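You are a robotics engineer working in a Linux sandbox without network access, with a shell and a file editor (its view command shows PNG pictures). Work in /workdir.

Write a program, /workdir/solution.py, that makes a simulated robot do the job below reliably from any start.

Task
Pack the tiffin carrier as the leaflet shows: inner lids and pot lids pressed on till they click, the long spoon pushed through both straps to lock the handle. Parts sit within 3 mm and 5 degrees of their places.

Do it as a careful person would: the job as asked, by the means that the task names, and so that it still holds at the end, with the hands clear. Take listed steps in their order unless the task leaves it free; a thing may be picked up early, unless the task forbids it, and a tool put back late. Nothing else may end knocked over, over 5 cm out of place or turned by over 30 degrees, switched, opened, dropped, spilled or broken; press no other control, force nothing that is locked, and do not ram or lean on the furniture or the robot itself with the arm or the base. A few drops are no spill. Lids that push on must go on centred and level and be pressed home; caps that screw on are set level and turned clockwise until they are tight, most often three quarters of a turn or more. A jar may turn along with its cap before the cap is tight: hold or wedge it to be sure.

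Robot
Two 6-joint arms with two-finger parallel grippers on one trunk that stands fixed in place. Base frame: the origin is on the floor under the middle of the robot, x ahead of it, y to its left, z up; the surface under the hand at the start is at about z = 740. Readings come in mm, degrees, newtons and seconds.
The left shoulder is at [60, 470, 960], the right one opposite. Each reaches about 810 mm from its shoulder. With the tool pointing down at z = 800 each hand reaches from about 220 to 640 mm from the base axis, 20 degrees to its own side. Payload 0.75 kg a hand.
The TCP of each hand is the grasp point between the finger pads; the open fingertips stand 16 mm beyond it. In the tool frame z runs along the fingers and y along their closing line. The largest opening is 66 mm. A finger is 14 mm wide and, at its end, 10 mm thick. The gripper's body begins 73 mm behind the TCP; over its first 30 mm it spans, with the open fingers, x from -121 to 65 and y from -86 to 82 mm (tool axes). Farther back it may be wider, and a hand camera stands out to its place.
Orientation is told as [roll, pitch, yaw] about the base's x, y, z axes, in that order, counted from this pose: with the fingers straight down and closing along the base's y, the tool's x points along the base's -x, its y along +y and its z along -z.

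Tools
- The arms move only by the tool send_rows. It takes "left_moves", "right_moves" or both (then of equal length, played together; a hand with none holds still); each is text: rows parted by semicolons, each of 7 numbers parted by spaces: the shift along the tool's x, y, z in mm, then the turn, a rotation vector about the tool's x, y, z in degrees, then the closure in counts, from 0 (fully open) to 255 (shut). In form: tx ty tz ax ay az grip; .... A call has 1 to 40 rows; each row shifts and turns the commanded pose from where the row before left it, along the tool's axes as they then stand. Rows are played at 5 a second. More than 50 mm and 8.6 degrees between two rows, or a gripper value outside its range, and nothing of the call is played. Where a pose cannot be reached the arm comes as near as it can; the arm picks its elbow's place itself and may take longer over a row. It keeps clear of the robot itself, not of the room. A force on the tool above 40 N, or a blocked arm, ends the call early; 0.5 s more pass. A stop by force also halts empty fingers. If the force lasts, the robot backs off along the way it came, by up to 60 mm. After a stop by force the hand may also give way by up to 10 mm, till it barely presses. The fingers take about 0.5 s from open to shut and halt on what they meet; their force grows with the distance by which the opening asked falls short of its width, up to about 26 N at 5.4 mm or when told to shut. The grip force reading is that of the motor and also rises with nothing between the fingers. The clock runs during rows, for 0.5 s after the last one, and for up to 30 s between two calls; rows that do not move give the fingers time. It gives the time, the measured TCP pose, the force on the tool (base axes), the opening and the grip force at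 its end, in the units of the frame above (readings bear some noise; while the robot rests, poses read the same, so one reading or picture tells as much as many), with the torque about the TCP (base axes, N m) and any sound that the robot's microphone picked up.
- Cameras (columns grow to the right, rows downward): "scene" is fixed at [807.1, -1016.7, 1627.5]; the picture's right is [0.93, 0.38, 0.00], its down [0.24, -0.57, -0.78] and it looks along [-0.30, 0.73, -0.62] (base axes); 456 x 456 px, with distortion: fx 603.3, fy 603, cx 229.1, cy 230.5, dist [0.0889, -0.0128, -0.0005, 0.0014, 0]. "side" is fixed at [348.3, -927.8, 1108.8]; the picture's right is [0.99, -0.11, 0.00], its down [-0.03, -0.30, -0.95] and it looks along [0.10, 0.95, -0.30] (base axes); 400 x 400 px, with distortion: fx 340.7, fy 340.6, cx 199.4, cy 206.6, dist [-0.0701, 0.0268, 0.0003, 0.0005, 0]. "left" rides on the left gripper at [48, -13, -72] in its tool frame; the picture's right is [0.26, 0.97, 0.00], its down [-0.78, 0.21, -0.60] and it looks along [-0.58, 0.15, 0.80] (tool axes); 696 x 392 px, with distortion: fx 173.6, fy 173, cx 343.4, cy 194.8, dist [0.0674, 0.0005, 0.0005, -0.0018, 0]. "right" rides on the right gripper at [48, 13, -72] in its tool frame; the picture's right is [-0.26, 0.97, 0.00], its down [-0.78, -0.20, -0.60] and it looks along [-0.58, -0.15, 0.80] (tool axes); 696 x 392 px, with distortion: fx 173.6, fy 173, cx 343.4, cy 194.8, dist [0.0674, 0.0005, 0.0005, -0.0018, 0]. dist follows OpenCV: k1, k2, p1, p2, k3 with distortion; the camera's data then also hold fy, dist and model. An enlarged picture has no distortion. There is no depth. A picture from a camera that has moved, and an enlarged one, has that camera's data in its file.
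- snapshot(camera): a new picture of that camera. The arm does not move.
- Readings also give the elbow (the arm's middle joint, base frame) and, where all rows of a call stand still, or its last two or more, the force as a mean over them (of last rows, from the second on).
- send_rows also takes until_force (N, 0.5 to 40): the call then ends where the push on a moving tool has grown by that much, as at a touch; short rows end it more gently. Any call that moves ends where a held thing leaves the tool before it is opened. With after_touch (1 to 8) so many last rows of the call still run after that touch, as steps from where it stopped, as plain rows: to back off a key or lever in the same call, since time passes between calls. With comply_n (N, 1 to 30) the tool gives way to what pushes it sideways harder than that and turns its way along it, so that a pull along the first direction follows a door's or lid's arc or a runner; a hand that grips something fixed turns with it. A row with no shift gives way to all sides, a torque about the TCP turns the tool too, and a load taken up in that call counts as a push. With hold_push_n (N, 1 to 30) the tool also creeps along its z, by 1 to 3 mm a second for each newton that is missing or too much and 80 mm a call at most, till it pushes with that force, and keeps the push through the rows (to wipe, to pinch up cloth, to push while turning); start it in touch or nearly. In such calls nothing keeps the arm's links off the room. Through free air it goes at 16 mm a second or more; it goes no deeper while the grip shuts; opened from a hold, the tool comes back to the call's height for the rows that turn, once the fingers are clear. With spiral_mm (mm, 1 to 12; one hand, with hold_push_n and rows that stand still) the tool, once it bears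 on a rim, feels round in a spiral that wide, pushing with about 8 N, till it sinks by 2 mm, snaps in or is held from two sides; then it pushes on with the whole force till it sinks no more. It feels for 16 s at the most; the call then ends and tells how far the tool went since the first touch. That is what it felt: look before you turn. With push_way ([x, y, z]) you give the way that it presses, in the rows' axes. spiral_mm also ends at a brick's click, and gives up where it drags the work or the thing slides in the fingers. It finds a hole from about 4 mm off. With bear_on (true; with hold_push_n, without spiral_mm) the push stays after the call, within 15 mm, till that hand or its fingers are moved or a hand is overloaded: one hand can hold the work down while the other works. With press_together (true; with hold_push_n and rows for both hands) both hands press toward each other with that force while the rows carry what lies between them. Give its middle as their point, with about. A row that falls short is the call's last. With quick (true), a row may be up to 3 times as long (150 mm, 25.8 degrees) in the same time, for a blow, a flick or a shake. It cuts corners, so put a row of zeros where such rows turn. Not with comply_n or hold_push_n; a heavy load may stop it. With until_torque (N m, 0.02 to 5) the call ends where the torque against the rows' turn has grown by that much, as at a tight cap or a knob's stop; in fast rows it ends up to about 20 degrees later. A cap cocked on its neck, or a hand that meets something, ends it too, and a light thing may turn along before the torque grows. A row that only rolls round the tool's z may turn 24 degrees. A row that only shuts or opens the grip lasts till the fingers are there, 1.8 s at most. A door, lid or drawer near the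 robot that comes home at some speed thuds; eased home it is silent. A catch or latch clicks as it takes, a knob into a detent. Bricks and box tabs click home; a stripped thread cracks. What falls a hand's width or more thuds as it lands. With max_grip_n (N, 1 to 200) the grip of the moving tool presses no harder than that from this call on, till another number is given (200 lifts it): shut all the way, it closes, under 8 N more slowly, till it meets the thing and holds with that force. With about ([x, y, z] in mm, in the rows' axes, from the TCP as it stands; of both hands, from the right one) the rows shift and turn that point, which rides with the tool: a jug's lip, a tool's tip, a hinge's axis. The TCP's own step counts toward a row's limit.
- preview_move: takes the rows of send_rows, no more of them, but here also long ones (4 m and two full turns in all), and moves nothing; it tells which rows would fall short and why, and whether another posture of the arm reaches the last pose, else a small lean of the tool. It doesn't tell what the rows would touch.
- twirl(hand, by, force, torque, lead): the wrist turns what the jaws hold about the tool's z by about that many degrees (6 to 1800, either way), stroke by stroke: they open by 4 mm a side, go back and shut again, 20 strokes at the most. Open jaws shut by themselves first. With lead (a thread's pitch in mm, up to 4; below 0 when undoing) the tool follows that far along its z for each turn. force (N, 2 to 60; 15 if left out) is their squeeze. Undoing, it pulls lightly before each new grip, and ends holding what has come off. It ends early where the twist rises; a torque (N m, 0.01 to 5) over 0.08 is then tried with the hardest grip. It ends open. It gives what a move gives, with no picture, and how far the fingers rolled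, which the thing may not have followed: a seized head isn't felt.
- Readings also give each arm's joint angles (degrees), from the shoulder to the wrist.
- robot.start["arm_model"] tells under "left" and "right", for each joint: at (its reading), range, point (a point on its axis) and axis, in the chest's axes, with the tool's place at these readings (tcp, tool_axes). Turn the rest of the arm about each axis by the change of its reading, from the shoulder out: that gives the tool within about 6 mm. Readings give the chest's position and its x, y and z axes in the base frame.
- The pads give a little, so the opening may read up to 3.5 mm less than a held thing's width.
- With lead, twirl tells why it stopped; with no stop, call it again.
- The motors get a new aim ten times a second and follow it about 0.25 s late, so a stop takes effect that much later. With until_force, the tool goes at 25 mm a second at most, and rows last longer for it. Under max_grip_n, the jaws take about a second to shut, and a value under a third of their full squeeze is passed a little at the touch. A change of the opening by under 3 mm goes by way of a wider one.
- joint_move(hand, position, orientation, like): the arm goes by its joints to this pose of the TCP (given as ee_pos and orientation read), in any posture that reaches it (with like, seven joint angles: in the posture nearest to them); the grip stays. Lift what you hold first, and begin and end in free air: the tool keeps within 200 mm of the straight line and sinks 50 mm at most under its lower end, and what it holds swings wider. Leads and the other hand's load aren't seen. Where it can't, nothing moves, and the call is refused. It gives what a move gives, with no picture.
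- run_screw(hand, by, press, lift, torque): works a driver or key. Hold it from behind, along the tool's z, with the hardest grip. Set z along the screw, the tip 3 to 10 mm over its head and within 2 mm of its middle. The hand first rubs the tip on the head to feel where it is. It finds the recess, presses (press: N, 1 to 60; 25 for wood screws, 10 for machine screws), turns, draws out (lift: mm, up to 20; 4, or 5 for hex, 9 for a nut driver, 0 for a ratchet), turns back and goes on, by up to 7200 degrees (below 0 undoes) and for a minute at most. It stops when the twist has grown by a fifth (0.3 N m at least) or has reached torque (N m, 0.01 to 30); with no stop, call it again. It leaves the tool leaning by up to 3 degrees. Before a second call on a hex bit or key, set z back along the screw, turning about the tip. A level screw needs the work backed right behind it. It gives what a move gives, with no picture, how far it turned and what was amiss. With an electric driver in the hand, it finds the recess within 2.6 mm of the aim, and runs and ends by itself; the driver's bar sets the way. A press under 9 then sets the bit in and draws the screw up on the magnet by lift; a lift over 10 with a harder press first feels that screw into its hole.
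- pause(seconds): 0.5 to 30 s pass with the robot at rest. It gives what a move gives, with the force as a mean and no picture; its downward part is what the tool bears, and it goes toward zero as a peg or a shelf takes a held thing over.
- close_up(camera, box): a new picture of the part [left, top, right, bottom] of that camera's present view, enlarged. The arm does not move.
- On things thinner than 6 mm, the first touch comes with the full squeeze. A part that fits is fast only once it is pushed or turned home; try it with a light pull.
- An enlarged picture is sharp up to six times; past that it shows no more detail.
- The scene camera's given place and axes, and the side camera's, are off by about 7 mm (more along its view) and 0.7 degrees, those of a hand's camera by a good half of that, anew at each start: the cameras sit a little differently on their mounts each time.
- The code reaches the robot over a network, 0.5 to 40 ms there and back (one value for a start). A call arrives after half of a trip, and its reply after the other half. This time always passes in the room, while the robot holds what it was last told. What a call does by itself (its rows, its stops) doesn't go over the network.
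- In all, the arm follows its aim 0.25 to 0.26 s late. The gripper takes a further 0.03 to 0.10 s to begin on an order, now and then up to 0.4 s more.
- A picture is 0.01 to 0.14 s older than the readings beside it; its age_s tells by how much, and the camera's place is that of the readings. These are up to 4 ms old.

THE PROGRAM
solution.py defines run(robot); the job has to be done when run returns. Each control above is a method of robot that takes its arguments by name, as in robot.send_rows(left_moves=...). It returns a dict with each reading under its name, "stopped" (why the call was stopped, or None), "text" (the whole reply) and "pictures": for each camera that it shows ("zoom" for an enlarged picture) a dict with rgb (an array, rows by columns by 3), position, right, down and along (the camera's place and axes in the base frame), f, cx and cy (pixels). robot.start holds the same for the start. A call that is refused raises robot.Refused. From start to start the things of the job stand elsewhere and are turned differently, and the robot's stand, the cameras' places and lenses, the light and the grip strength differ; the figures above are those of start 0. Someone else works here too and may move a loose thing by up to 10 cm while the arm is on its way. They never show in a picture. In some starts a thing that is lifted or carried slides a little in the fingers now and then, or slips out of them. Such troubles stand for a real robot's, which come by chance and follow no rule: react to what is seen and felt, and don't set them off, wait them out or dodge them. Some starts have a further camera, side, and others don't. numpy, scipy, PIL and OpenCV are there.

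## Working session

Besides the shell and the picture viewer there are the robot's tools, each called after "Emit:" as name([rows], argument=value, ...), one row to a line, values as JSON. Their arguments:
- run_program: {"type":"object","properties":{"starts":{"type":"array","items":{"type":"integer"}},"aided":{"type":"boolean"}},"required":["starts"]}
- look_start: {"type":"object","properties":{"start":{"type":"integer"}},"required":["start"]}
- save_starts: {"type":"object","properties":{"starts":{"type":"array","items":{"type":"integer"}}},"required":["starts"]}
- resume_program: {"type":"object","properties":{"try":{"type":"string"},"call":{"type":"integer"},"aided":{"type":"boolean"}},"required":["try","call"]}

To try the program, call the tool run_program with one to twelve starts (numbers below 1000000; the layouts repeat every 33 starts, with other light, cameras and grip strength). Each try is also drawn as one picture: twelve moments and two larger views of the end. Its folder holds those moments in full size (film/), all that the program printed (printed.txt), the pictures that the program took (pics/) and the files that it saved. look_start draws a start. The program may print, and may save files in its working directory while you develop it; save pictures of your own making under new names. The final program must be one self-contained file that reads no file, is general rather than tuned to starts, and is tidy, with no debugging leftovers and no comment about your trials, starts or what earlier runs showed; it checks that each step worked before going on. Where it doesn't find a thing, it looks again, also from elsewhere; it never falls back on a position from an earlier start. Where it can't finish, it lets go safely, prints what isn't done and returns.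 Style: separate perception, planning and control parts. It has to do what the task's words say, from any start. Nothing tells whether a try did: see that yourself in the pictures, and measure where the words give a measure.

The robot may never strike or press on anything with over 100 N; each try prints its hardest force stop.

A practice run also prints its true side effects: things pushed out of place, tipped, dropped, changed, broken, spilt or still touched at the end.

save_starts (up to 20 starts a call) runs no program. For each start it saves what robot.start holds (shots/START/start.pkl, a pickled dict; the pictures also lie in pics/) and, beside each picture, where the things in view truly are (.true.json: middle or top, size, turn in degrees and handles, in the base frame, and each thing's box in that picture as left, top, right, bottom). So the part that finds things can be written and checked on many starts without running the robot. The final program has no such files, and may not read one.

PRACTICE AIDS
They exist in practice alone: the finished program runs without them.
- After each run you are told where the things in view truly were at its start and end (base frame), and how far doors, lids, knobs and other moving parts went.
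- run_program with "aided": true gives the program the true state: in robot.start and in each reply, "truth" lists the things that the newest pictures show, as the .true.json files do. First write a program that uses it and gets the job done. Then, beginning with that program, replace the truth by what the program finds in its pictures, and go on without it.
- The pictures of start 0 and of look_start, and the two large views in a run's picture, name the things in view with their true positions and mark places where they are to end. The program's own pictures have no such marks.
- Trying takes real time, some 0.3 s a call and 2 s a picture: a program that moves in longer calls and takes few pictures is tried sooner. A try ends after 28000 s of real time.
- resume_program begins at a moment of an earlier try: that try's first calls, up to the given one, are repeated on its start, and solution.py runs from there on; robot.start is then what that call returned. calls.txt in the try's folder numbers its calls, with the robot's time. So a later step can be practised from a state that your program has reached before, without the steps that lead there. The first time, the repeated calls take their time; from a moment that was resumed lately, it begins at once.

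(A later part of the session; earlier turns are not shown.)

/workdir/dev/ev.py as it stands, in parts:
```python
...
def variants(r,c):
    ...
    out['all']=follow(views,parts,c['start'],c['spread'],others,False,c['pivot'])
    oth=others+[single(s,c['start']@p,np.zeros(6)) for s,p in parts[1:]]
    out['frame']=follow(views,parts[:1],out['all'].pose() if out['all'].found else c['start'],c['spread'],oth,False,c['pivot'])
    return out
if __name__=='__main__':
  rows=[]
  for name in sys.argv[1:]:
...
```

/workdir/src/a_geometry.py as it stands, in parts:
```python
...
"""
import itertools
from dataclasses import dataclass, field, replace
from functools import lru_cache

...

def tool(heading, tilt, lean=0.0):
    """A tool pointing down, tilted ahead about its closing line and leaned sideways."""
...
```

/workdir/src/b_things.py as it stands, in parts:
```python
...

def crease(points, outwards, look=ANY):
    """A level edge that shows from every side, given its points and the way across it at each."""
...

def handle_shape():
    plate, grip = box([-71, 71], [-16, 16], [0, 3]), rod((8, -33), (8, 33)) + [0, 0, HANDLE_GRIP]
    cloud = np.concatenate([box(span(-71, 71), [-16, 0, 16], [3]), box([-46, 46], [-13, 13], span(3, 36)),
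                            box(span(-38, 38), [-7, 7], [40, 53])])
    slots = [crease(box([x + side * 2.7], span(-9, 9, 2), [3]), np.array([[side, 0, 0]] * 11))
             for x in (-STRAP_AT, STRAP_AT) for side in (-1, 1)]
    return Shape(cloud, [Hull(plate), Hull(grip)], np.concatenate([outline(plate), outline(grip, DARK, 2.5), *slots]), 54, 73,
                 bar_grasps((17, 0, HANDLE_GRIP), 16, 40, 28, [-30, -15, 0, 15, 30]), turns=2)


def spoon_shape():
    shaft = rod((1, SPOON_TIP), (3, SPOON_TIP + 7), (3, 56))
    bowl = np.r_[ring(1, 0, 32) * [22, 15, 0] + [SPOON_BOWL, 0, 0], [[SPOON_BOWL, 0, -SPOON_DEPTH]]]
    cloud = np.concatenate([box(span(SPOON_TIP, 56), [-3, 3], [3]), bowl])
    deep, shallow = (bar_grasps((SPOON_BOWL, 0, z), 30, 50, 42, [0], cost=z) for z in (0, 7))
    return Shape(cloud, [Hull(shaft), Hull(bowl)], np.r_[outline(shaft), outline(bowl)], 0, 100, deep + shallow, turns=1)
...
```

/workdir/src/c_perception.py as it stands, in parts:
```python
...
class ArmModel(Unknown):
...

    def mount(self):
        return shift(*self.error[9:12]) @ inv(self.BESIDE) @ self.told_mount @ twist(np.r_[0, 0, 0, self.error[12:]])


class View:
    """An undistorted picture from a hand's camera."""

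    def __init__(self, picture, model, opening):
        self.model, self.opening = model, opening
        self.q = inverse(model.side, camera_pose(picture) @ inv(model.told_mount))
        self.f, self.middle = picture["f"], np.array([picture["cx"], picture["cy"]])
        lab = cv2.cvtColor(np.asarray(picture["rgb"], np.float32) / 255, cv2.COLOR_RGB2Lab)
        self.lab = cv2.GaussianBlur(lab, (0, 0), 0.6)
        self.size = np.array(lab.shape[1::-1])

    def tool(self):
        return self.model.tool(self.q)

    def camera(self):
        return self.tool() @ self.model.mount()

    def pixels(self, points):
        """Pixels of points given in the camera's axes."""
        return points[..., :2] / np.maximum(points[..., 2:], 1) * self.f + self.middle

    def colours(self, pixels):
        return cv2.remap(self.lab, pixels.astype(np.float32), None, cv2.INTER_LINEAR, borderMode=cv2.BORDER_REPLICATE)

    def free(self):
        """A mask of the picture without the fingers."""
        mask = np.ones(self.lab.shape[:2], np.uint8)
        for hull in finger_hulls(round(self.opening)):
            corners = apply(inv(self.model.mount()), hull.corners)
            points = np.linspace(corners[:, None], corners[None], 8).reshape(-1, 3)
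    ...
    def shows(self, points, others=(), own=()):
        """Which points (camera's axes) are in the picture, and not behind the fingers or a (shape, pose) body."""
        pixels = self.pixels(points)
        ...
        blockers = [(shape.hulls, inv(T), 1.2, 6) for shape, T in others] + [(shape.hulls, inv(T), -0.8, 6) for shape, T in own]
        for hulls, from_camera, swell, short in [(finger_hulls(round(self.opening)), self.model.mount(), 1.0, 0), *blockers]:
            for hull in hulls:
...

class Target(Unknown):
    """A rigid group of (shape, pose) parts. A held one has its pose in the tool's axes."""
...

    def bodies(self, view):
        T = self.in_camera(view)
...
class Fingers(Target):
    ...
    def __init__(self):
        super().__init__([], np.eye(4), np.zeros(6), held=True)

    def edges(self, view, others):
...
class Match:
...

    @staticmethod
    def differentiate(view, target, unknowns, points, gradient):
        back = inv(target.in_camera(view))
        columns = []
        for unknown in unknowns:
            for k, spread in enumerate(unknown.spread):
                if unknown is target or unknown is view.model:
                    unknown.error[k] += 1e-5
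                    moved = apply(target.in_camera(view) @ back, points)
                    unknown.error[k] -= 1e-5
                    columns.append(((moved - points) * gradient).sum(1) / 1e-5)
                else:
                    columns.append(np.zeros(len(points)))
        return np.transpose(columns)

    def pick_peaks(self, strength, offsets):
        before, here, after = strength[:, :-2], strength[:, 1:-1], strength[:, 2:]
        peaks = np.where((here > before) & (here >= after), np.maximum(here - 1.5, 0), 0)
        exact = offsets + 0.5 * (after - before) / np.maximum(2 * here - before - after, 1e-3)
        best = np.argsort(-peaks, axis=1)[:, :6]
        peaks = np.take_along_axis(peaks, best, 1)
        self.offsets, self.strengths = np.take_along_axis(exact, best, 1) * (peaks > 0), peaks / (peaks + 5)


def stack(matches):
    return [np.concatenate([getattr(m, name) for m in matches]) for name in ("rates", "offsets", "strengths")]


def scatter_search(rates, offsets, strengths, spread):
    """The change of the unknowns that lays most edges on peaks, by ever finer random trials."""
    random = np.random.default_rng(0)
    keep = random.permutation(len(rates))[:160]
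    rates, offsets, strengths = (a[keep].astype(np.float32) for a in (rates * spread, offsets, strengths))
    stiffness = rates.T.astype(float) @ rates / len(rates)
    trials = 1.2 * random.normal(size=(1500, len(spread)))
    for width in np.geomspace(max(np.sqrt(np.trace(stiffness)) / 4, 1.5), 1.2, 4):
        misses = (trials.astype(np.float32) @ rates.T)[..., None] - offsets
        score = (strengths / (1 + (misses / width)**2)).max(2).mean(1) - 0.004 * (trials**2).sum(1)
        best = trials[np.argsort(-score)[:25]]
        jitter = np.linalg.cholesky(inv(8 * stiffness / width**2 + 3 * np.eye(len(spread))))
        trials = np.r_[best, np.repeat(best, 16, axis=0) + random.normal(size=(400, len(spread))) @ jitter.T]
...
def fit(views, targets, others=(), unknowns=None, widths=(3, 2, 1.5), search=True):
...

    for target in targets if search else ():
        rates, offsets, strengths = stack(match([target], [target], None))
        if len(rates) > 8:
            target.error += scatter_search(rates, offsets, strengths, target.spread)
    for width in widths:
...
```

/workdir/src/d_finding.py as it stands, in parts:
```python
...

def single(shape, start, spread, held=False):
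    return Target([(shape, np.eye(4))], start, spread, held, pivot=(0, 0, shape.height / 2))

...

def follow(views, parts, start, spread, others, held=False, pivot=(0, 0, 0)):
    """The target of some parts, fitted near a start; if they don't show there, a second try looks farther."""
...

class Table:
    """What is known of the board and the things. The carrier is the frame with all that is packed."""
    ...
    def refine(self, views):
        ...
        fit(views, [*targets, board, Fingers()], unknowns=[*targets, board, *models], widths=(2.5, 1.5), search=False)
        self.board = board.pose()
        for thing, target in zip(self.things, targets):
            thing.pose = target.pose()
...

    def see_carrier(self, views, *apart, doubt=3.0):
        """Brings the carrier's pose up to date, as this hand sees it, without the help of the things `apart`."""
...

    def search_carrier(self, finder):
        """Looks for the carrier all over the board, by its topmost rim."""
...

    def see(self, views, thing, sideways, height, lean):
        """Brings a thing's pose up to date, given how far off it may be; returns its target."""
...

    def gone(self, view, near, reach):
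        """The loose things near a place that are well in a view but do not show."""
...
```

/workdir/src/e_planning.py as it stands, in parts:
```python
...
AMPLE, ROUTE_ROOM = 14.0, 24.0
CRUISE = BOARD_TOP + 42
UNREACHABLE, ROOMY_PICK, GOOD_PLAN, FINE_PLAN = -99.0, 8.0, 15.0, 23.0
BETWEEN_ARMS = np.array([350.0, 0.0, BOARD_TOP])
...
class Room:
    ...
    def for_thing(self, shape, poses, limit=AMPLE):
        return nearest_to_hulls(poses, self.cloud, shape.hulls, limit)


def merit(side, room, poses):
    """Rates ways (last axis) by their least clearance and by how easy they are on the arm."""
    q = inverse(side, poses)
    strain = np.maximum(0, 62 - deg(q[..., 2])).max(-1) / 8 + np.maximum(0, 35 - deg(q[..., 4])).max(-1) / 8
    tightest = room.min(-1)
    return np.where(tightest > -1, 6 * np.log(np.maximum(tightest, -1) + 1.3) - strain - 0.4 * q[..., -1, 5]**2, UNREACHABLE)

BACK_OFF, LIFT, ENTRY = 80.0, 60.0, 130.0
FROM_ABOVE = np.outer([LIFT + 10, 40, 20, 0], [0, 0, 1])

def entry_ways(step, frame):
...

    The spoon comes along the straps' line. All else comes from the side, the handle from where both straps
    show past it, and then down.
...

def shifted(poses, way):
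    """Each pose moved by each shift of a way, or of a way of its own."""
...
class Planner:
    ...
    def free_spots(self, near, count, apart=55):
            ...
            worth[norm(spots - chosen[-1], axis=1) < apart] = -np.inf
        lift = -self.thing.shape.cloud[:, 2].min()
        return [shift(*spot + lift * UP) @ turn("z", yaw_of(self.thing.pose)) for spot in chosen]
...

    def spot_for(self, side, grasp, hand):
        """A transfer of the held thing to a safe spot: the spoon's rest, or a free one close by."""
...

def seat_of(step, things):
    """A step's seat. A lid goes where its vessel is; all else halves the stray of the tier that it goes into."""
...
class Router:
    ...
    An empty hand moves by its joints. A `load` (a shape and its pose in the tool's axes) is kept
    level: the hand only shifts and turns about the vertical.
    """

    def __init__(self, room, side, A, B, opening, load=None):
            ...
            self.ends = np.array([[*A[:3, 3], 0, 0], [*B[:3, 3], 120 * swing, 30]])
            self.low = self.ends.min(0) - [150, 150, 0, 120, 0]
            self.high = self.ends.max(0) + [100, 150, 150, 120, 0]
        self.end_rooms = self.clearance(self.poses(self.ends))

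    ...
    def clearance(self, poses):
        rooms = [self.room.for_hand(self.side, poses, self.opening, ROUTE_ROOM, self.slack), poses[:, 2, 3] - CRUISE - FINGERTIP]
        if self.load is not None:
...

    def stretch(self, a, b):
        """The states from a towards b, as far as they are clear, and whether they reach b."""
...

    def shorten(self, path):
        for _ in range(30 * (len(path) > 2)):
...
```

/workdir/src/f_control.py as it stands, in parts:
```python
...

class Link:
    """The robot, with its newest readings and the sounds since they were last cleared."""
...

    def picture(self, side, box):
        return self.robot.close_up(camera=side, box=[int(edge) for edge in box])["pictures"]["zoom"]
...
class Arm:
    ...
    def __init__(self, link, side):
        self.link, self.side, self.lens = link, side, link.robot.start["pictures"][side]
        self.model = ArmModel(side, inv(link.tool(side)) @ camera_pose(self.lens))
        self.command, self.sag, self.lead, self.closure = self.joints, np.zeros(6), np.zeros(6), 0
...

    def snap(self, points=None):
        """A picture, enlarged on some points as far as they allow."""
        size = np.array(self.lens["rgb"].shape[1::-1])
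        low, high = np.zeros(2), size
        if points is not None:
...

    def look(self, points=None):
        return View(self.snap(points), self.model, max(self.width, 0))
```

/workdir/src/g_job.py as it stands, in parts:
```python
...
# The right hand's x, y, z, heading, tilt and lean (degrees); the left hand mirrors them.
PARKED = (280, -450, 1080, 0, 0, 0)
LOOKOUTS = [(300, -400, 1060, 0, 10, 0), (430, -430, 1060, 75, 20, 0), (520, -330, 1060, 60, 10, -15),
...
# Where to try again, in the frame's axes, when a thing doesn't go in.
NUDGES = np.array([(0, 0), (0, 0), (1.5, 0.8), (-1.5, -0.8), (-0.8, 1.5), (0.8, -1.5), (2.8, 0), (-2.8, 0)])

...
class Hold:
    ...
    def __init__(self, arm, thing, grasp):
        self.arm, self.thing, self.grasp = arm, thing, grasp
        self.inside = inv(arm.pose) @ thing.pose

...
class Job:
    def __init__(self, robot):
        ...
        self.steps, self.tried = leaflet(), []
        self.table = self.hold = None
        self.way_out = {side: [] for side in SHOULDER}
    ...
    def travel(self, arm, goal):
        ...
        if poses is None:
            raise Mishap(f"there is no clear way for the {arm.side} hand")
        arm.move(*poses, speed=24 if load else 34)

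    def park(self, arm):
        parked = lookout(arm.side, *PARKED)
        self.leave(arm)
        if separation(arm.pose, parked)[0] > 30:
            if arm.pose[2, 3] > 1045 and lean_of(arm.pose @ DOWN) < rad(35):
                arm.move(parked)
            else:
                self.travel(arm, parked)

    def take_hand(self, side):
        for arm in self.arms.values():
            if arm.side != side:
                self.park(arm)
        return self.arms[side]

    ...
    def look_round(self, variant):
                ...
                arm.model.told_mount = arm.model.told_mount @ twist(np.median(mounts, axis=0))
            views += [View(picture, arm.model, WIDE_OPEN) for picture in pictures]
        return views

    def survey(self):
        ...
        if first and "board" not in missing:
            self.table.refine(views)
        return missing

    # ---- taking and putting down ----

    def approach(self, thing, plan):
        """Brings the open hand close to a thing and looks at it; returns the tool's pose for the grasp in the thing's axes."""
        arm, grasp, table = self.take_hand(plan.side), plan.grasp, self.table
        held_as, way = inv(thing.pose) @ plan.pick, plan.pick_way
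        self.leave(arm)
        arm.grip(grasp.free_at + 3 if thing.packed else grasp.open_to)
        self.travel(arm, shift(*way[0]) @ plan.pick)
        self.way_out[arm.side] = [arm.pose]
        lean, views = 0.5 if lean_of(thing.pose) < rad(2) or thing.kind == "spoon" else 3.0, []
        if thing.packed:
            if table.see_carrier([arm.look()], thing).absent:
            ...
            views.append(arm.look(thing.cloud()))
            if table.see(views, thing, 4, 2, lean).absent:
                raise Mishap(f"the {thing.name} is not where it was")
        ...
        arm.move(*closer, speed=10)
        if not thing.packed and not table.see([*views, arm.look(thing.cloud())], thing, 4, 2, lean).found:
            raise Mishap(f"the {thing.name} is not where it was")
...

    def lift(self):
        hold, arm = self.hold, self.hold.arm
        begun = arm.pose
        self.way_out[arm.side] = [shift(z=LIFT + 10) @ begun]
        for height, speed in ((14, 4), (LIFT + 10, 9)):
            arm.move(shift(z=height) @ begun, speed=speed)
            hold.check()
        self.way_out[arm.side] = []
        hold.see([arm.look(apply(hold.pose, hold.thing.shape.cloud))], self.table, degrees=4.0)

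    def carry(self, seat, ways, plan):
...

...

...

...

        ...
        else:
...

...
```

View /tmp/m.png

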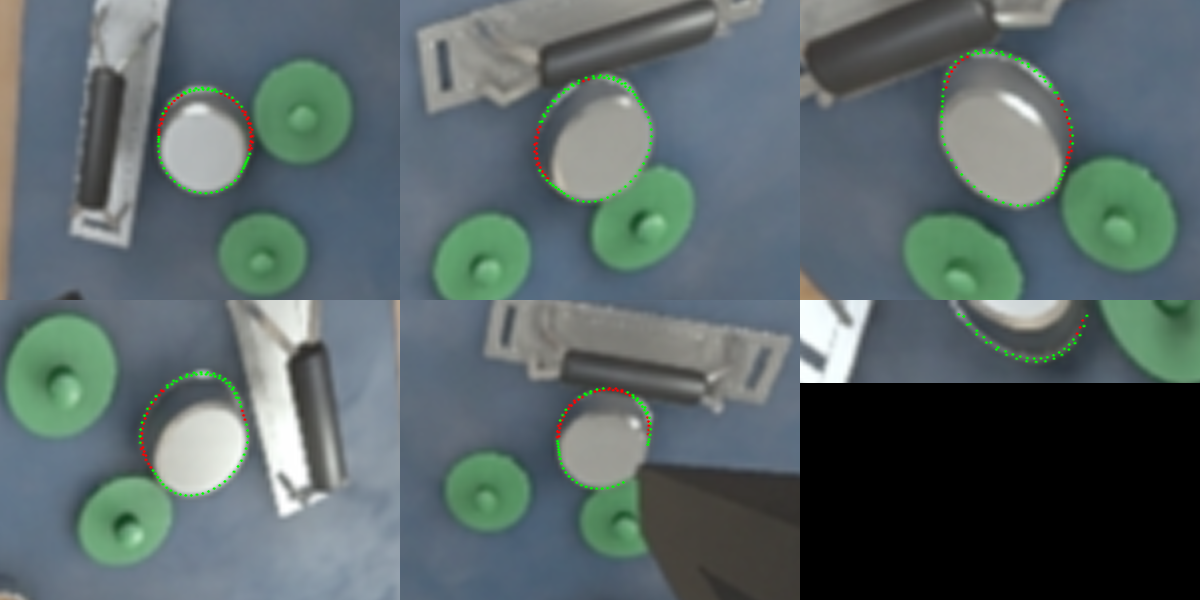

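```bash
cd /workdir; cp -r src src_023; cat > /tmp/e1.py <<'E'
exec(open('/workdir/dev/ed.py').read())
# ---- things
sub('b','''def crease(points''','''def wire(a, b, radius):
    """The edges along a round wire between two points."""
    way = unit(np.subtract(b, a))
    circle = ring(radius, 0, 12) @ np.linalg.svd(way[None])[2][[1, 2, 0]]
    edges = outline(np.r_[a + circle, b + circle], spacing=4)
    return edges[np.abs(edges[:, 3:9].reshape(-1, 2, 3) @ way).max(1) < 0.1]


def crease(points''')
between('b','def handle_shape','def spoon_shape','''def handle_shape():
    plate = box([-71, 71], [-16, 16], [0, 3])
    grip = rod((6.5, -28), (8, -26.5), (8, 26.5), (6.5, 28)) + [0, 0, HANDLE_GRIP]
    cloud = np.concatenate([box(span(-71, 71), [-16, 0, 16], [3]), box([-46, 46], [-13, 13], span(3, 36)),
                            box(span(-38, 38), [-7, 7], [40, 53])])
    slots = [crease(box([x + side * 2.7], span(-9, 9, 2), [3]), np.array([[side, 0, 0]] * 11))
             for x in (-STRAP_AT, STRAP_AT) for side in (-1, 1)]
    bends = box([-1, 1], [-1, 1], [1])[:, None] * [(45.5, 13, 5), (42.4, 11.3, 32), (30, 4.5, 42.5)]
    legs = [wire(a, b, 1.7) for leg in bends for a, b in zip(leg[:-1], leg[1:])]
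    edges = np.concatenate([outline(plate), outline(grip, DARK, 2.5), *slots, *legs])
    return Shape(cloud, [Hull(plate), Hull(grip)], edges, 54, 73,
                 bar_grasps((12, 0, HANDLE_GRIP), 16, 40, 28, [-30, -15, 0, 15, 30]), turns=2)


''')
# ---- perception
between('c','    def mount(self):','    def pixels','''    def mount(self):
        return shift(*self.error[9:12]) @ inv(self.BESIDE) @ self.told_mount @ twist(np.r_[0, 0, 0, self.error[12:]])

    def joints_in(self, picture):
        return inverse(self.side, camera_pose(picture) @ inv(self.told_mount))


class View:
    """An undistorted picture from a hand's camera."""

    def __init__(self, picture, model, opening):
        self.model, self.opening, self.hand = model, opening, finger_hulls(round(opening))
        self.q = model.joints_in(picture)
        self.read(picture)

    def read(self, picture):
        self.f, self.middle = picture["f"], np.array([picture["cx"], picture["cy"]])
        lab = cv2.cvtColor(np.asarray(picture["rgb"], np.float32) / 255, cv2.COLOR_RGB2Lab)
        self.lab = cv2.GaussianBlur(lab, (0, 0), 0.6)
        self.size = np.array(lab.shape[1::-1])

    def tool(self):
        return self.model.tool(self.q)

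    def mount(self):
        return self.model.mount()

    def camera(self):
        return self.tool() @ self.mount()

''')
sub('c','''        for hull in finger_hulls(round(self.opening)):
            corners = apply(inv(self.model.mount()), hull.corners)''','''        for hull in self.hand:
            corners = apply(inv(self.mount()), hull.corners)''')
sub('c','not behind the fingers or','not behind the hand or')
sub('c','[(finger_hulls(round(self.opening)), self.model.mount(), 1.0, 0), *blockers]','[(self.hand, self.mount(), 1.0, 0), *blockers]')
between('c','class Target','    def bodies','''class Watch(View):
    """A picture from afar of the hand that took another view. Its model is how far off its camera is for that hand."""

    def __init__(self, picture, camera, view, doubt=1.0):
        self.model = Unknown(doubt * np.r_[5, 5, 8, rad([0.3, 0.3, 0.3])])
        self.working, side = view.tool(), view.model.side
        self.told_mount = inv(self.working) @ camera
        joints = apply(inv(self.working), [wrist_of(self.working), elbow_of(side, view.q), SHOULDER[side]])
        knuckles = joints[:, None] + box(*[[-35, 35]] * 3)
        self.hand = [*view.hand, *body_hulls(side), *(Hull(np.r_[a, b]) for a, b in zip(knuckles[:-1], knuckles[1:]))]
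        self.read(picture)

    def tool(self):
        return self.working

    def mount(self):
        return self.told_mount @ twist(self.model.error)


class Target(Unknown):
    """A rigid group of (shape, pose) parts. With a parent, it rides on that target and starts in its axes."""

    def __init__(self, parts, start, spread, pivot=(0, 0, 0), parent=None):
        super().__init__(np.r_[spread[:3], rad(spread[3:])])
        self.parts, self.start, self.parent = parts, start, parent
        self.to_pivot, self.from_pivot = shift(*pivot), shift(*np.negative(pivot))
        self.seen = self.agreement = 0.0

    def pose(self):
        own = self.start @ self.to_pivot @ twist(self.error) @ self.from_pivot
        return self.parent.pose() @ own if self.parent else own

    def in_camera(self, view):
        return inv(view.camera()) @ self.pose()

''')
sub('c','''np.zeros(6), held=True)
''','''np.zeros(6))

    def in_camera(self, view):
        return inv(view.mount())
''')
sub('c','if unknown is target or unknown is view.model:','if unknown in (target, target.parent, view.model):')
sub('c','''    for target in targets if search else ():
        rates, offsets, strengths = stack(match([target], [target], None))
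        if len(rates) > 8:
            target.error += scatter_search(rates, offsets, strengths, target.spread)''','''    for unknown in unknowns if search else ():
        rates, offsets, strengths = stack(match([unknown] if unknown in targets else targets, [unknown], None))
        if len(rates) > 8:
            unknown.error += scatter_search(rates, offsets, strengths, unknown.spread)''')
# ---- finding
sub('d','''def single(shape, start, spread, held=False):
    return Target([(shape, np.eye(4))], start, spread, held, pivot=(0, 0, shape.height / 2))''','''def single(shape, start, spread, parent=None):
    return Target([(shape, np.eye(4))], start, spread, shape.height * UP / 2, parent)''')
between('d','def follow','class Table','''def follow(views, parts, start, spread, others, pivot):
    """The target of some parts, fitted near a start; if they don't show there, a second try looks farther."""
    def attempt(begin, scale):
        target = Target(parts, begin, scale * np.array(spread, float), pivot)
        fit(views, [target], others)
        return target

    near = attempt(start, 1)
    if near.found or near.seen < 20:
        return near
    far = attempt(attempt(start, 2.5).pose(), 1)
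    better = far.agreement > 0.7 and far.seen * far.agreement > near.seen * near.agreement
    return far if far.found and better else near


''')
between('d','    def see_carrier','    def search_carrier','''    def carrier_top(self):
        return UP * max(thing.place[2] - self.frame.place[2] + thing.shape.height * (thing is not self.frame)
                        for thing in self.things if thing.packed)

    def around_carrier(self, *apart):
        return self.blockers(*(thing for thing in self.things if thing.packed and thing not in apart))

    def see_carrier(self, views, *apart):
        """Brings the carrier's pose up to date, as this hand sees it, without the help of the things `apart`."""
        top = self.carrier_top()
        start = at(upright(self.frame.pose), [*apply(self.frame.pose, top)[:2], BOARD_TOP])
        target = follow(views, self.carrier_parts(*apart), start, [3, 3, 2, 0.3, 0.3, 1], self.around_carrier(*apart), top)
        if target.found:
            self.move_carrier(target.pose())
        return target

''')
between('d','    def see(self','    def gone','''    def see(self, views, thing, spread, pivot=None):
        """Brings a thing's pose up to date, given how far off it may be; returns its target."""
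        pivot = thing.shape.height * UP / 2 if pivot is None else pivot
        target = follow(views, [(thing.shape, np.eye(4))], thing.pose, spread, self.blockers(thing), pivot)
        if target.found:
            thing.pose = target.pose()
        return target

    def locate(self, watch):
        """The true pose of a far camera that has the whole table in view."""
        parts = [(SHAPES["board"], self.board), *((thing.shape, thing.pose) for thing in self.things)]
        fit([watch], [Target(parts, np.eye(4), np.zeros(6))], unknowns=[watch.model])
        return watch.camera()

    def lines_up(self, watch, *apart):
        """Fits a far camera to the carrier; tells whether that showed."""
        carrier = Target(self.carrier_parts(*apart), self.frame.pose, np.zeros(6))
        fit([watch], [carrier], self.around_carrier(*apart), unknowns=[watch.model])
        return carrier.found

    def see_all_round(self, views, watches, thing, spread, pivot=None):
        """Fits the frame, the stray of each packed thing and a thing at hand to a hand's views and the watches together.

        Returns the target of the thing at hand.
        """
        watches = [watch for watch in watches if self.lines_up(watch, thing)]
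        subject = self.see([*views, *watches], thing, spread, pivot)
        frame = Target([(self.frame.shape, np.eye(4))], self.frame.pose, [2, 2, 1.5, 0.2, 0.2, 2], self.carrier_top())
        targets = {other: single(other.shape, inv(frame.start) @ other.pose, [0.8, 0.8, 0, 0, 0, 0], frame)
                   for other in self.things if other.packed}
        targets.update({self.frame: frame, thing: subject})
        unknowns = [*targets.values(), *(watch.model for watch in watches)]
        fit([*views, *watches], [*targets.values()], self.blockers(*targets), unknowns, (3.5, 2.2, 1.5), search=False)
        for other, target in targets.items():
            if other.packed or target.found:
                other.pose = target.pose()
        return subject

''')
# ---- planning
sub('e','CRUISE = BOARD_TOP + 42\n','CRUISE, LOAD_CRUISE = BOARD_TOP + 58, BOARD_TOP + 6\n')
sub('e','''        self.board = board
        self.tall''','''        self.board, self.plan_view = board, cKDTree(self.cloud[:, :2])
        self.tall''')
sub('e','''        return nearest_to_hulls(poses, self.cloud, shape.hulls, limit)
''','''        return nearest_to_hulls(poses, self.cloud, shape.hulls, limit)

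    def peril(self, shape, places):
        """How bad a thing's fall from some places would be: from high up, onto others or off the board."""
        gaps = self.plan_view.query(places[:, :2])[0] - shape.radius
        inside = (BOARD_HALF - np.abs(apply(inv(self.board), places)[:, :2])).min(1) - shape.radius / 2
        return np.minimum((places[:, 2] - BOARD_TOP) / 40, 3)**2 + 4 * np.clip(1 - np.minimum(gaps, inside) / 15, 0, 1)
''')
sub('e','''BACK_OFF, LIFT, ENTRY = 80.0, 60.0, 130.0
FROM_ABOVE = np.outer([LIFT + 10, 40, 20, 0], [0, 0, 1])''','''BACK_OFF, LIFT = 80.0, 38.0
FROM_ABOVE = np.outer([LIFT, 20, 0], UP)
# How far beside its seat and how high over it a thing begins its way in.
ENTRIES = {"tier": (130, 20), "carrier lid": (130, 18), "inner lid": (130, 38), "pot": (115, 64), "pot lid": (115, 44),
           "handle": (65, 42)}''')
between('e','''    The spoon comes along the straps' line. All''','def shifted','''    The spoon comes along the straps' line. All else comes in across it, and then down.
    """
    along, across = upright(frame)[:3, :2].T
    if step.kind == "spoon":
        return [np.outer([175, 130, 80, 40, 0], along)]
    aside, rise = ENTRIES[step.kind]
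    rise = max(rise, 50 - step.seat[2, 3]) * UP
    return [np.r_[np.outer([1, 0.8, 0.63, 0.48, 0.35, 0.23, 0.11, 0], sign * aside * across) + rise, np.outer([0.6, 0.3, 0], rise)]
            for sign in (-1, 1)]


''')
sub('e','lift = -self.thing.shape.cloud[:, 2].min()','lift = max(0, -self.thing.shape.cloud[:, 2].min())')
between('e','    def spot_for','def seat_of','''    def safe_spots(self, side, grasp, hand, near):
        """Transfers of the held thing to the spoon's rest and to free spots near a place, the best first."""
        rests = [other.pose @ T @ SPOON_ON_REST for other in self.others for T in other.shape.symmetries()
                 if (self.thing.kind, other.kind) == ("spoon", "rest")]
        here = {(side, grasp): Options(hand[None], np.zeros(1), [None])}
        for spots in (rests, self.free_spots(near, 4), self.free_spots(self.thing.place, 16)):
            transfers = [Transfer(self.thing, best_plan(here, self.places(spot, [FROM_ABOVE])), spot) for spot in spots]
            yield from sorted((t for t in transfers if t.plan.side), key=lambda t: -t.plan.rating)[:3]


''')
sub('e','''    level: the hand only shifts and turns about the vertical.
''','''    level: the hand only shifts and turns about the vertical, and keeps it low over free board where it can.
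''')
sub('e','''            self.low = self.ends.min(0) - [150, 150, 0, 120, 0]
''','''            self.low = self.ends.min(0) - [150, 150, 0, 120, 0]
            self.low[2] = A[2, 3] - least((A @ load[1])[None], load[0].hulls)[0] + LOAD_CRUISE + ROUTE_ROOM
''')
between('e','''        rooms = [self.room.for_hand(self.side, poses, self.opening, ROUTE''','    def stretch','''        room = self.room.for_hand(self.side, poses, self.opening, ROUTE_ROOM, self.slack)
        if self.load is None:
            return np.minimum(room, poses[:, 2, 3] - CRUISE)
        shape, carried = self.load[0], poses @ self.load[1]
        return np.min([room, self.room.for_thing(shape, carried, ROUTE_ROOM), least(carried, shape.hulls) - LOAD_CRUISE], axis=0)

''')
between('e','    def shorten',None,'''    @staticmethod
    def sampled(path):
        return np.concatenate([path[:1], *(np.linspace(a, b, int(norm(b - a) / 10) + 2)[1:] for a, b in zip(path[:-1], path[1:]))])

    def cost(self, path):
        states = self.sampled(path)
        weights = np.ones(len(states))
        if self.load is not None:
            weights += self.room.peril(self.load[0], (self.poses(states) @ self.load[1])[:, :3, 3])
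        return norm(np.diff(states, axis=0), axis=1) @ (weights[1:] + weights[:-1]) / 2 + 6 * len(path)

    def detour(self, a, b):
        """A random way from a to b: straight, or for a load often with a corner, which is often a low one."""
        if self.load is None or self.random.random() < 0.25:
            return [a, b]
        corner = a + self.random.uniform(0, 1) * (b - a) + self.random.normal(size=5) * self.random.uniform(0, 70) * [1, 1, 0.5, 0.3, 0]
        corner[2] = self.low[2] if self.random.random() < 0.5 else max(corner[2], self.low[2])
        return [a, corner, b]

    def improve(self, path):
        """Replaces random stretches of a path by cheaper ones."""
        cost = self.cost(path)
        for _ in range(40 if self.load is None else 500):
            along = np.r_[0, np.cumsum(norm(np.diff(path, axis=0), axis=1) + 1e-6)]
            cut = np.sort(np.clip(self.random.uniform(-0.2, 1.2, 2), 0, 1)) * along[-1]
            way = self.detour(*(np.array([np.interp(s, along, c) for c in np.transpose(path)]) for s in cut))
            other = [p for p, s in zip(path, along) if s < cut[0]] + way + [p for p, s in zip(path, along) if s > cut[1]]
            other_cost = self.cost(other)
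            if other_cost < cost - 1 and all(self.stretch(a, b)[1] for a, b in zip(way[:-1], way[1:])):
                path, cost = other, other_cost
        return path

    def route(self):
        """The tool's poses along the way, with its corners rounded, or None if there is none."""
        path = self.search() if self.end_rooms.min() > UNREACHABLE else None
        if path is None:
            return None
        states = self.sampled(self.improve(path))
        for _ in range(2):
            states[1:-1] = (states[:-2] + 2 * states[1:-1] + states[2:]) / 4
        return self.poses(states[1:])
''')
# ---- arm
sub('f','''class Link:''','''class NoWay(Mishap):
    """No clear way was found, and nothing has moved."""


class Link:''')
between('f','    def picture','    def tool','''    def picture(self, camera, place, points=None):
        """A picture from a camera that has a pose, enlarged on some points as far as they allow."""
        lens = self.robot.start["pictures"][camera]
        size = np.array(lens["rgb"].shape[1::-1])
        seen = apply(inv(place), np.zeros((0, 3)) if points is None else points)
        seen = seen[(seen[:, 2] > 20) & (np.abs(seen[:, :2]) < 0.45 * size / lens["f"] * seen[:, 2:]).all(1)]
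        low, high = np.zeros(2), size
        if len(seen):
            matrix = np.array([[lens["f"], 0, lens["cx"]], [0, lens["fy"], lens["cy"]], [0, 0, 1]])
            pixels = cv2.projectPoints(seen, np.zeros(3), np.zeros(3), matrix, np.array(lens["dist"], float))[0][:, 0]
            margin = 6 + 14 * lens["f"] / np.median(seen[:, 2])
            half = size / 2 * np.clip(((np.ptp(pixels, axis=0) + margin) / size).max(), 1 / 6, 1)
            middle = np.clip((pixels.min(0) + pixels.max(0)) / 2, half, size - half)
            low, high = middle - half, middle + half
        return self.robot.close_up(camera=camera, box=[int(edge) for edge in (*low, *high)])["pictures"]["zoom"]

''')
sub('f','''        self.link, self.side, self.lens = link, side, link.robot.start["pictures"][side]
        self.model = ArmModel(side, inv(link.tool(side)) @ camera_pose(self.lens))''','''        self.link, self.side = link, side
        self.model = ArmModel(side, inv(link.tool(side)) @ camera_pose(link.robot.start["pictures"][side]))''')
between('f','    def snap','    def look','''    def snap(self, points=None):
        return self.link.picture(self.side, self.pose @ self.model.mount(), points)

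''')
# ---- job
sub('g','PARKED = (280, -450, 1080, 0, 0, 0)','PARKED = (280, -435, 1080, 60, 5, 0)')
sub('g','(0, 0), (0, 0), (1.5, 0.8), (-1.5, -0.8), (-0.8, 1.5), (0.8, -1.5), (2.8, 0), (-2.8, 0)','(0, 0), (0, 0), (1.5, 0.8), (-1.5, -0.8), (-0.8, 1.5), (0.8, -1.5)')
between('g','''        self.inside = inv(arm.pose) @ thing.pose''','    def aim','''        self.inside, self.taken_from = inv(arm.pose) @ thing.pose, thing.pose

    @property
    def firm(self):
        return max(0.8, self.grasp.width - 5) < self.arm.width < self.grasp.width + 3.5

    @property
    def pose(self):
        return self.arm.pose @ self.inside

    def cloud(self):
        return apply(self.pose, self.thing.shape.cloud)

    def check(self):
        if not self.firm:
            raise Mishap(f"the {self.thing.name} is not in the fingers")

    def see(self, table, views, watches=(), degrees=2.0):
        """Brings the pose in the hand up to date; returns the thing's target."""
        hand, spread = views[-1].tool(), [1.5, 1.5, 1.5, degrees, degrees, degrees]
        self.thing.pose, pivot = hand @ self.inside, apply(self.inside_out, [0, 0, 0])
        if watches:
            target = table.see_all_round(views, watches, self.thing, spread, pivot)
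        else:
            target = table.see(views, self.thing, spread, pivot)
        self.inside = inv(hand) @ self.thing.pose
        return target

'''.replace('apply(self.inside_out, [0, 0, 0])','inv(self.inside)[:3, 3]'))
sub('g','self.table = self.hold = None','self.table = self.scene = self.hold = None')
sub('g','raise Mishap(f"there is no clear way','raise NoWay(f"there is no clear way')
between('g','    def park','    def take_hand','''    def park(self, arm):
        """Takes a hand out of the way, to where it watches the carrier."""
        parked = lookout(arm.side, *PARKED)
        self.leave(arm)
        if separation(arm.pose, parked)[0] > 30:
            self.travel(arm, parked)

''')
sub('g','''            views += [View(picture, arm.model, WIDE_OPEN) for picture in pictures]
''','''            arm.move(lookout(side, *PARKED))
            views += [View(picture, arm.model, WIDE_OPEN) for picture in pictures]
''')
sub('g','''            self.table.refine(views)
        return missing
''','''            self.table.refine(views)
            picture = self.link.picture("scene", np.eye(4))
            self.scene = self.table.locate(Watch(picture, camera_pose(picture), views[-1], doubt=3))
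        return missing

    def watch(self, view, thing):
        """The idle hand's and the scene camera's pictures of a thing at the carrier, and of the hand that took a view of it."""
        idle, = (arm for arm in self.arms.values() if arm.model is not view.model)
        straps = self.table.frame.cloud()
        points = np.r_[thing.cloud(), straps[straps[:, 2] > self.seat[2, 3] - 110]]
        picture = idle.snap(points)
        return [Watch(picture, idle.model.tool(idle.model.joints_in(picture)) @ idle.model.mount(), view),
                Watch(self.link.picture("scene", self.scene, points), self.scene, view)]
''')
sub('g','''        lean, views = 0.5 if lean_of(thing.pose) < rad(2) or thing.kind == "spoon" else 3.0, []
''','''        lean = 0.5 if lean_of(thing.pose) < rad(2) or thing.kind == "spoon" else 3.0
        views, leeway = [], thing.shape.leeway(4, 2, lean, 2)
''')
sub('g','table.see(views, thing, 4, 2, lean).absent','table.see(views, thing, leeway).absent')
sub('g','thing, 4, 2, lean).found','thing, leeway).found')
between('g','    def lift','    def carry','''    def lift(self):
        """Lifts the held thing a little; if it then hangs askew, it is set back. Tells whether it is still held."""
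        hold, arm = self.hold, self.hold.arm
        begun, grasped = arm.pose, hold.inside
        self.way_out[arm.side] = [shift(z=LIFT) @ begun]
        for height, speed in ((14, 4), (LIFT, 8)):
            arm.move(shift(z=height) @ begun, speed=speed)
            hold.check()
        hold.see(self.table, [arm.look(hold.cloud())], degrees=4.0)
        if lean_of(inv(grasped) @ hold.inside) > rad(11 + 4 * (len(self.tried) - 1)):
            arm.move(begun, speed=6)
            self.release(hold.taken_from)
            return False
        self.way_out[arm.side] = []
        return True

''')
sub('g','hold.see([arm.look(apply(hold.pose, hold.thing.shape.cloud))], self.table)','hold.see(self.table, [arm.look(hold.cloud())])')
between('g','    def align','    def thread','''    def align(self, place, all_round=False):
        """Looks at the held thing and the carrier; returns the tool's pose that seats the thing."""
        hold, arm, table, vessel = self.hold, self.hold.arm, self.table, self.vessel
        hold.check()
        views = [arm.look(), arm.look(np.r_[hold.cloud(), apply(self.seat, hold.thing.shape.cloud)])]
        hold.see(table, views)
        if table.see_carrier(views, *self.loose_inside()).absent:
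            raise Mishap("the carrier is not where it was")
        if all_round:
            hold.see(table, views, self.watch(views[-1], hold.thing))
        if vessel and not vessel.closed:
            table.see(views, vessel, vessel.shape.leeway(1.5, 0.3, 0.2, 0))
        return hold.aim(self.seat, place)

    def loose_inside(self):
        """What is packed but doesn't tell where the carrier is: a pot moves with its lid."""
        return [self.vessel] if self.step.kind == "pot lid" else []

    def enter(self, place, way):
        """Brings the held thing in between the straps, till it is over its seat."""
        arm, over = self.hold.arm, way[0][2] * UP
        near = over + 35 * unit(way[0] - over)
        if self.step.kind != "handle":
            arm.move(shift(*near) @ place, speed=12)
            place = self.align(place)
            arm.move(shift(*near) @ place)
        self.way_out[arm.side] = [shift(*over) @ place, shift(*way[0]) @ place]
        arm.move(shift(*over) @ place, speed=4)
        return place

    def lower(self, place, way):
        """Lowers the held thing onto its seat; where it doesn't go in, the hand rises and tries a little aside."""
        arm = self.hold.arm
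        closing = self.vessel is not None and not self.vessel.closed
        put = self.slip_on if self.step.kind == "handle" else self.press_home if closing else self.set_down
        hover = 11 + (STRAP_TOP - self.step.seat[2, 3] if self.step.kind == "handle" else 4)
        for nudge in NUDGES:
            self.way_out[arm.side] = [shift(z=way[0][2]) @ place, shift(*way[0]) @ place]
            if arm.pose[2, 3] < place[2, 3] + hover - 4:
                arm.move(at(arm.pose, [*arm.pose[:2, 3], place[2, 3] + hover]), speed=4)
            arm.move(shift(z=hover) @ place, speed=6)
            place = self.align(place, all_round=True)
            if put(shift(*self.table.frame.pose[:3, :2] @ nudge) @ place):
                return
        raise Mishap(f"the {self.step.name} doesn't go in")

    def set_down(self, goal):
        """Sets the held thing down, again while it lands beside the goal; tells whether it got all the way down."""
        hold, arm, aim = self.hold, self.hold.arm, goal
        for again in range(4):
            if again:
                arm.move(shift(z=13) @ aim, speed=4)
            arm.glide(aim, UP, (10, 7, 4))
            arm.bear(aim, 2.5)
            miss = (hold.pose - goal @ hold.inside)[:3, 3]
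            if norm(miss[:2]) < 0.9:
                break
            aim = shift(*np.clip(-0.4 * miss[:2], -1, 1)) @ aim
        hold.check()
        return miss[2] < 7

    def press_home(self, goal):
        """Presses ever harder on the held lid; tells whether it clicked. A pot that was pushed aside is set right."""
        arm, self.link.sounds = self.hold.arm, ""
        try:
            arm.glide(goal, UP, (11, 8, 5))
            for force in (5, 9, 13, 17):
                if "snap" not in self.link.sounds:
                    arm.bear(goal, force)
        finally:
            self.vessel.closed = "snap" in self.link.sounds
        arm.bear(goal, 2)
        if self.vessel.closed and self.step.kind == "pot lid":
            goal = self.align(goal)
            if norm((arm.pose - goal)[:2, 3]) > 1.2:
                arm.move(shift(z=13) @ arm.pose, speed=4)
                self.set_down(self.align(goal))
        return self.vessel.closed

    def slip_on(self, goal):
        """Lowers the handle over the straps; tells whether it got down. While it rests on them, it is drawn lightly to and fro."""
        arm, top, along = self.hold.arm, STRAP_TOP - self.step.seat[2, 3], self.table.frame.pose[:3, 0]
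        arm.glide(goal, UP, top + np.array([8, 5, 2.5]))
        for sweep in (0, 0, 1.5, 3, 1.5, 0, -1.5, -3, -4.5, -2, 0, 2, 4.5):
            arm.bear(shift(*sweep * along + (top - 6) * UP) @ goal)
            if arm.pose[2, 3] < goal[2, 3] + top - 3.5:
                break
        return arm.sink(shift(*sweep * along / 2) @ goal, top - 9) < 7

''')
between('g','    def thread','    def sits','''    def thread(self, place, way):
        """Pushes the spoon through the straps, aiming anew before each hole and checking that it went through."""
        arm, back = self.hold.arm, unit(way[0])
        self.way_out[arm.side] = [shift(*way[0]) @ place]
        for strap in (STRAP_AT, -STRAP_AT):
            if (arm.pose - place)[:3, 3] @ back > strap - SPOON_HOME - SPOON_TIP - 6:
                place = self.pierce(place, back, strap)
        arm.glide(shift(z=-1) @ place, back, (2.5, 0))
        self.way_out[arm.side] = [shift(z=60) @ place]

    def pierce(self, place, back, strap):
        """Passes the spoon's tip through the hole of the strap that stands so far from the frame's middle."""
        arm, touch = self.hold.arm, strap + 1.5 - SPOON_HOME - SPOON_TIP
        for nudge in NUDGES:
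            arm.move(shift(*back * (touch + 19)) @ place, speed=6)
            arm.glide(place, back, [touch + 14])
            place = self.align(place, all_round=True)
            goal = shift(*self.table.frame.pose[:3, 1:3] @ nudge) @ place
            arm.glide(goal, back, touch + np.array([11, 8, 5, 2, -4, -12]))
            pushed = self.align(place, all_round=True)
            hole = apply(inv(self.hold.pose) @ self.table.frame.pose, [strap, 0, STRAP_HOLE])
            if hole[0] > SPOON_TIP + 7.5 and norm(hole[1:]) < 6:
                return pushed
        raise Mishap("the spoon doesn't go through the strap")

    def insert(self, plan, again):
        """Brings the held thing to its seat, or sets it there again, and lets go of it."""
        thing, way = self.hold.thing, plan.pick_way
        if again:
            place = self.hold.aim(self.seat, plan.pick)
        else:
            place, way = self.carry(self.seat, entry_ways(self.step, self.table.frame.pose), plan)
            place = self.align(place)
        if self.step.kind == "spoon":
            self.thread(place, way)
        else:
            self.lower(place if again else self.enter(place, way), way)
        thing.name, thing.packed = self.step.name, True
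        self.release(self.seat)

''')
between('g','''        if closed and thing.kind == "inner lid":''','''        off = inv(self.seat)''','''        views, leeway = [arm.look(), arm.look(thing.cloud())], thing.shape.leeway(3, *((0.7, 0.3) if closed else (2, 2)), 2)
        if table.see_carrier(views, thing, *self.loose_inside()).absent:
            raise Mishap("the carrier is not where it was")
        shown = table.see_all_round(views, self.watch(views[-1], thing), thing, leeway).found
        if closed and thing.kind == "inner lid":
            thing.pose = settled(vessel.pose, self.seat)
            return True
        if not shown:
            raise Mishap(f"the {thing.name} does not show on the carrier")
''')
between('g','''        self.pick(thing, plan, held_as)''','''        arm.move(self.way_out[arm.side].pop(0)''','''        again, thing.packed = thing.packed, False
        self.pick(thing, plan, held_as)
        if not again and not self.lift():
            return False
        if transfer.spot is not None:
            self.put_down(transfer.spot, plan)
            self.tried.pop()
            return False
        self.insert(plan, again)
''')
between('g','''        elif hold:
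''','''        for arm in self.arms.values():
            self.park(arm)

    def pack''','''        elif hold:
            self.put_aside()
''')
sub('g','''    def let_go(self):''','''    def put_aside(self):
        """Puts the held thing on the first safe spot to which there is a way."""
        hold = self.hold
        self.leave(hold.arm)
        hold.thing.pose = hold.pose
        planner = Planner(self.table.things, self.table.board, hold.thing)
        for transfer in planner.safe_spots(hold.arm.side, hold.grasp, hold.arm.pose, hold.taken_from[:3, 3]):
            with suppress(NoWay):
                return self.put_down(transfer.spot, transfer.plan)
        raise Mishap(f"there is no free spot for the {hold.thing.name}")

    def let_go(self):''')
sub('a','import itertools\n','import itertools\nfrom contextlib import suppress\n')
E
python3 /tmp/e1.py && dev/build.sh && grep -n "LIFT\|held" src/[c-g]*.py | grep -v '"""' | head -30
```

```text
src/d_finding.py:144:SPOON_LIFTS = SPOON_ON_REST[2, 3], SPOON_DEPTH - 2
src/d_finding.py:193:        for lift in SPOON_LIFTS if kind == "spoon" else (0, -7):
src/e_planning.py:97:BACK_OFF, LIFT = 80.0, 38.0
src/e_planning.py:98:FROM_ABOVE = np.outer([LIFT, 20, 0], UP)
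src/g_job.py:169:        held_as, way = inv(thing.pose) @ plan.pick, plan.pick_way
src/g_job.py:185:        closer = shifted((thing.pose @ held_as)[None], [*(w for w in way[1:-1] if norm(w) > 32), 30 * unit(way[-2])])[0]
src/g_job.py:190:        return held_as
src/g_job.py:192:    def pick(self, thing, plan, held_as):
src/g_job.py:194:        arm.glide(thing.pose @ held_as, unit(plan.pick_way[-2]), (22, 14, 8, 4, 0))
src/g_job.py:203:        self.way_out[arm.side] = [shift(z=LIFT) @ begun]
src/g_job.py:204:        for height, speed in ((14, 4), (LIFT, 8)):
src/g_job.py:410:        arm, held_as = self.arms[plan.side], self.approach(thing, plan)
src/g_job.py:414:        self.pick(thing, plan, held_as)
```

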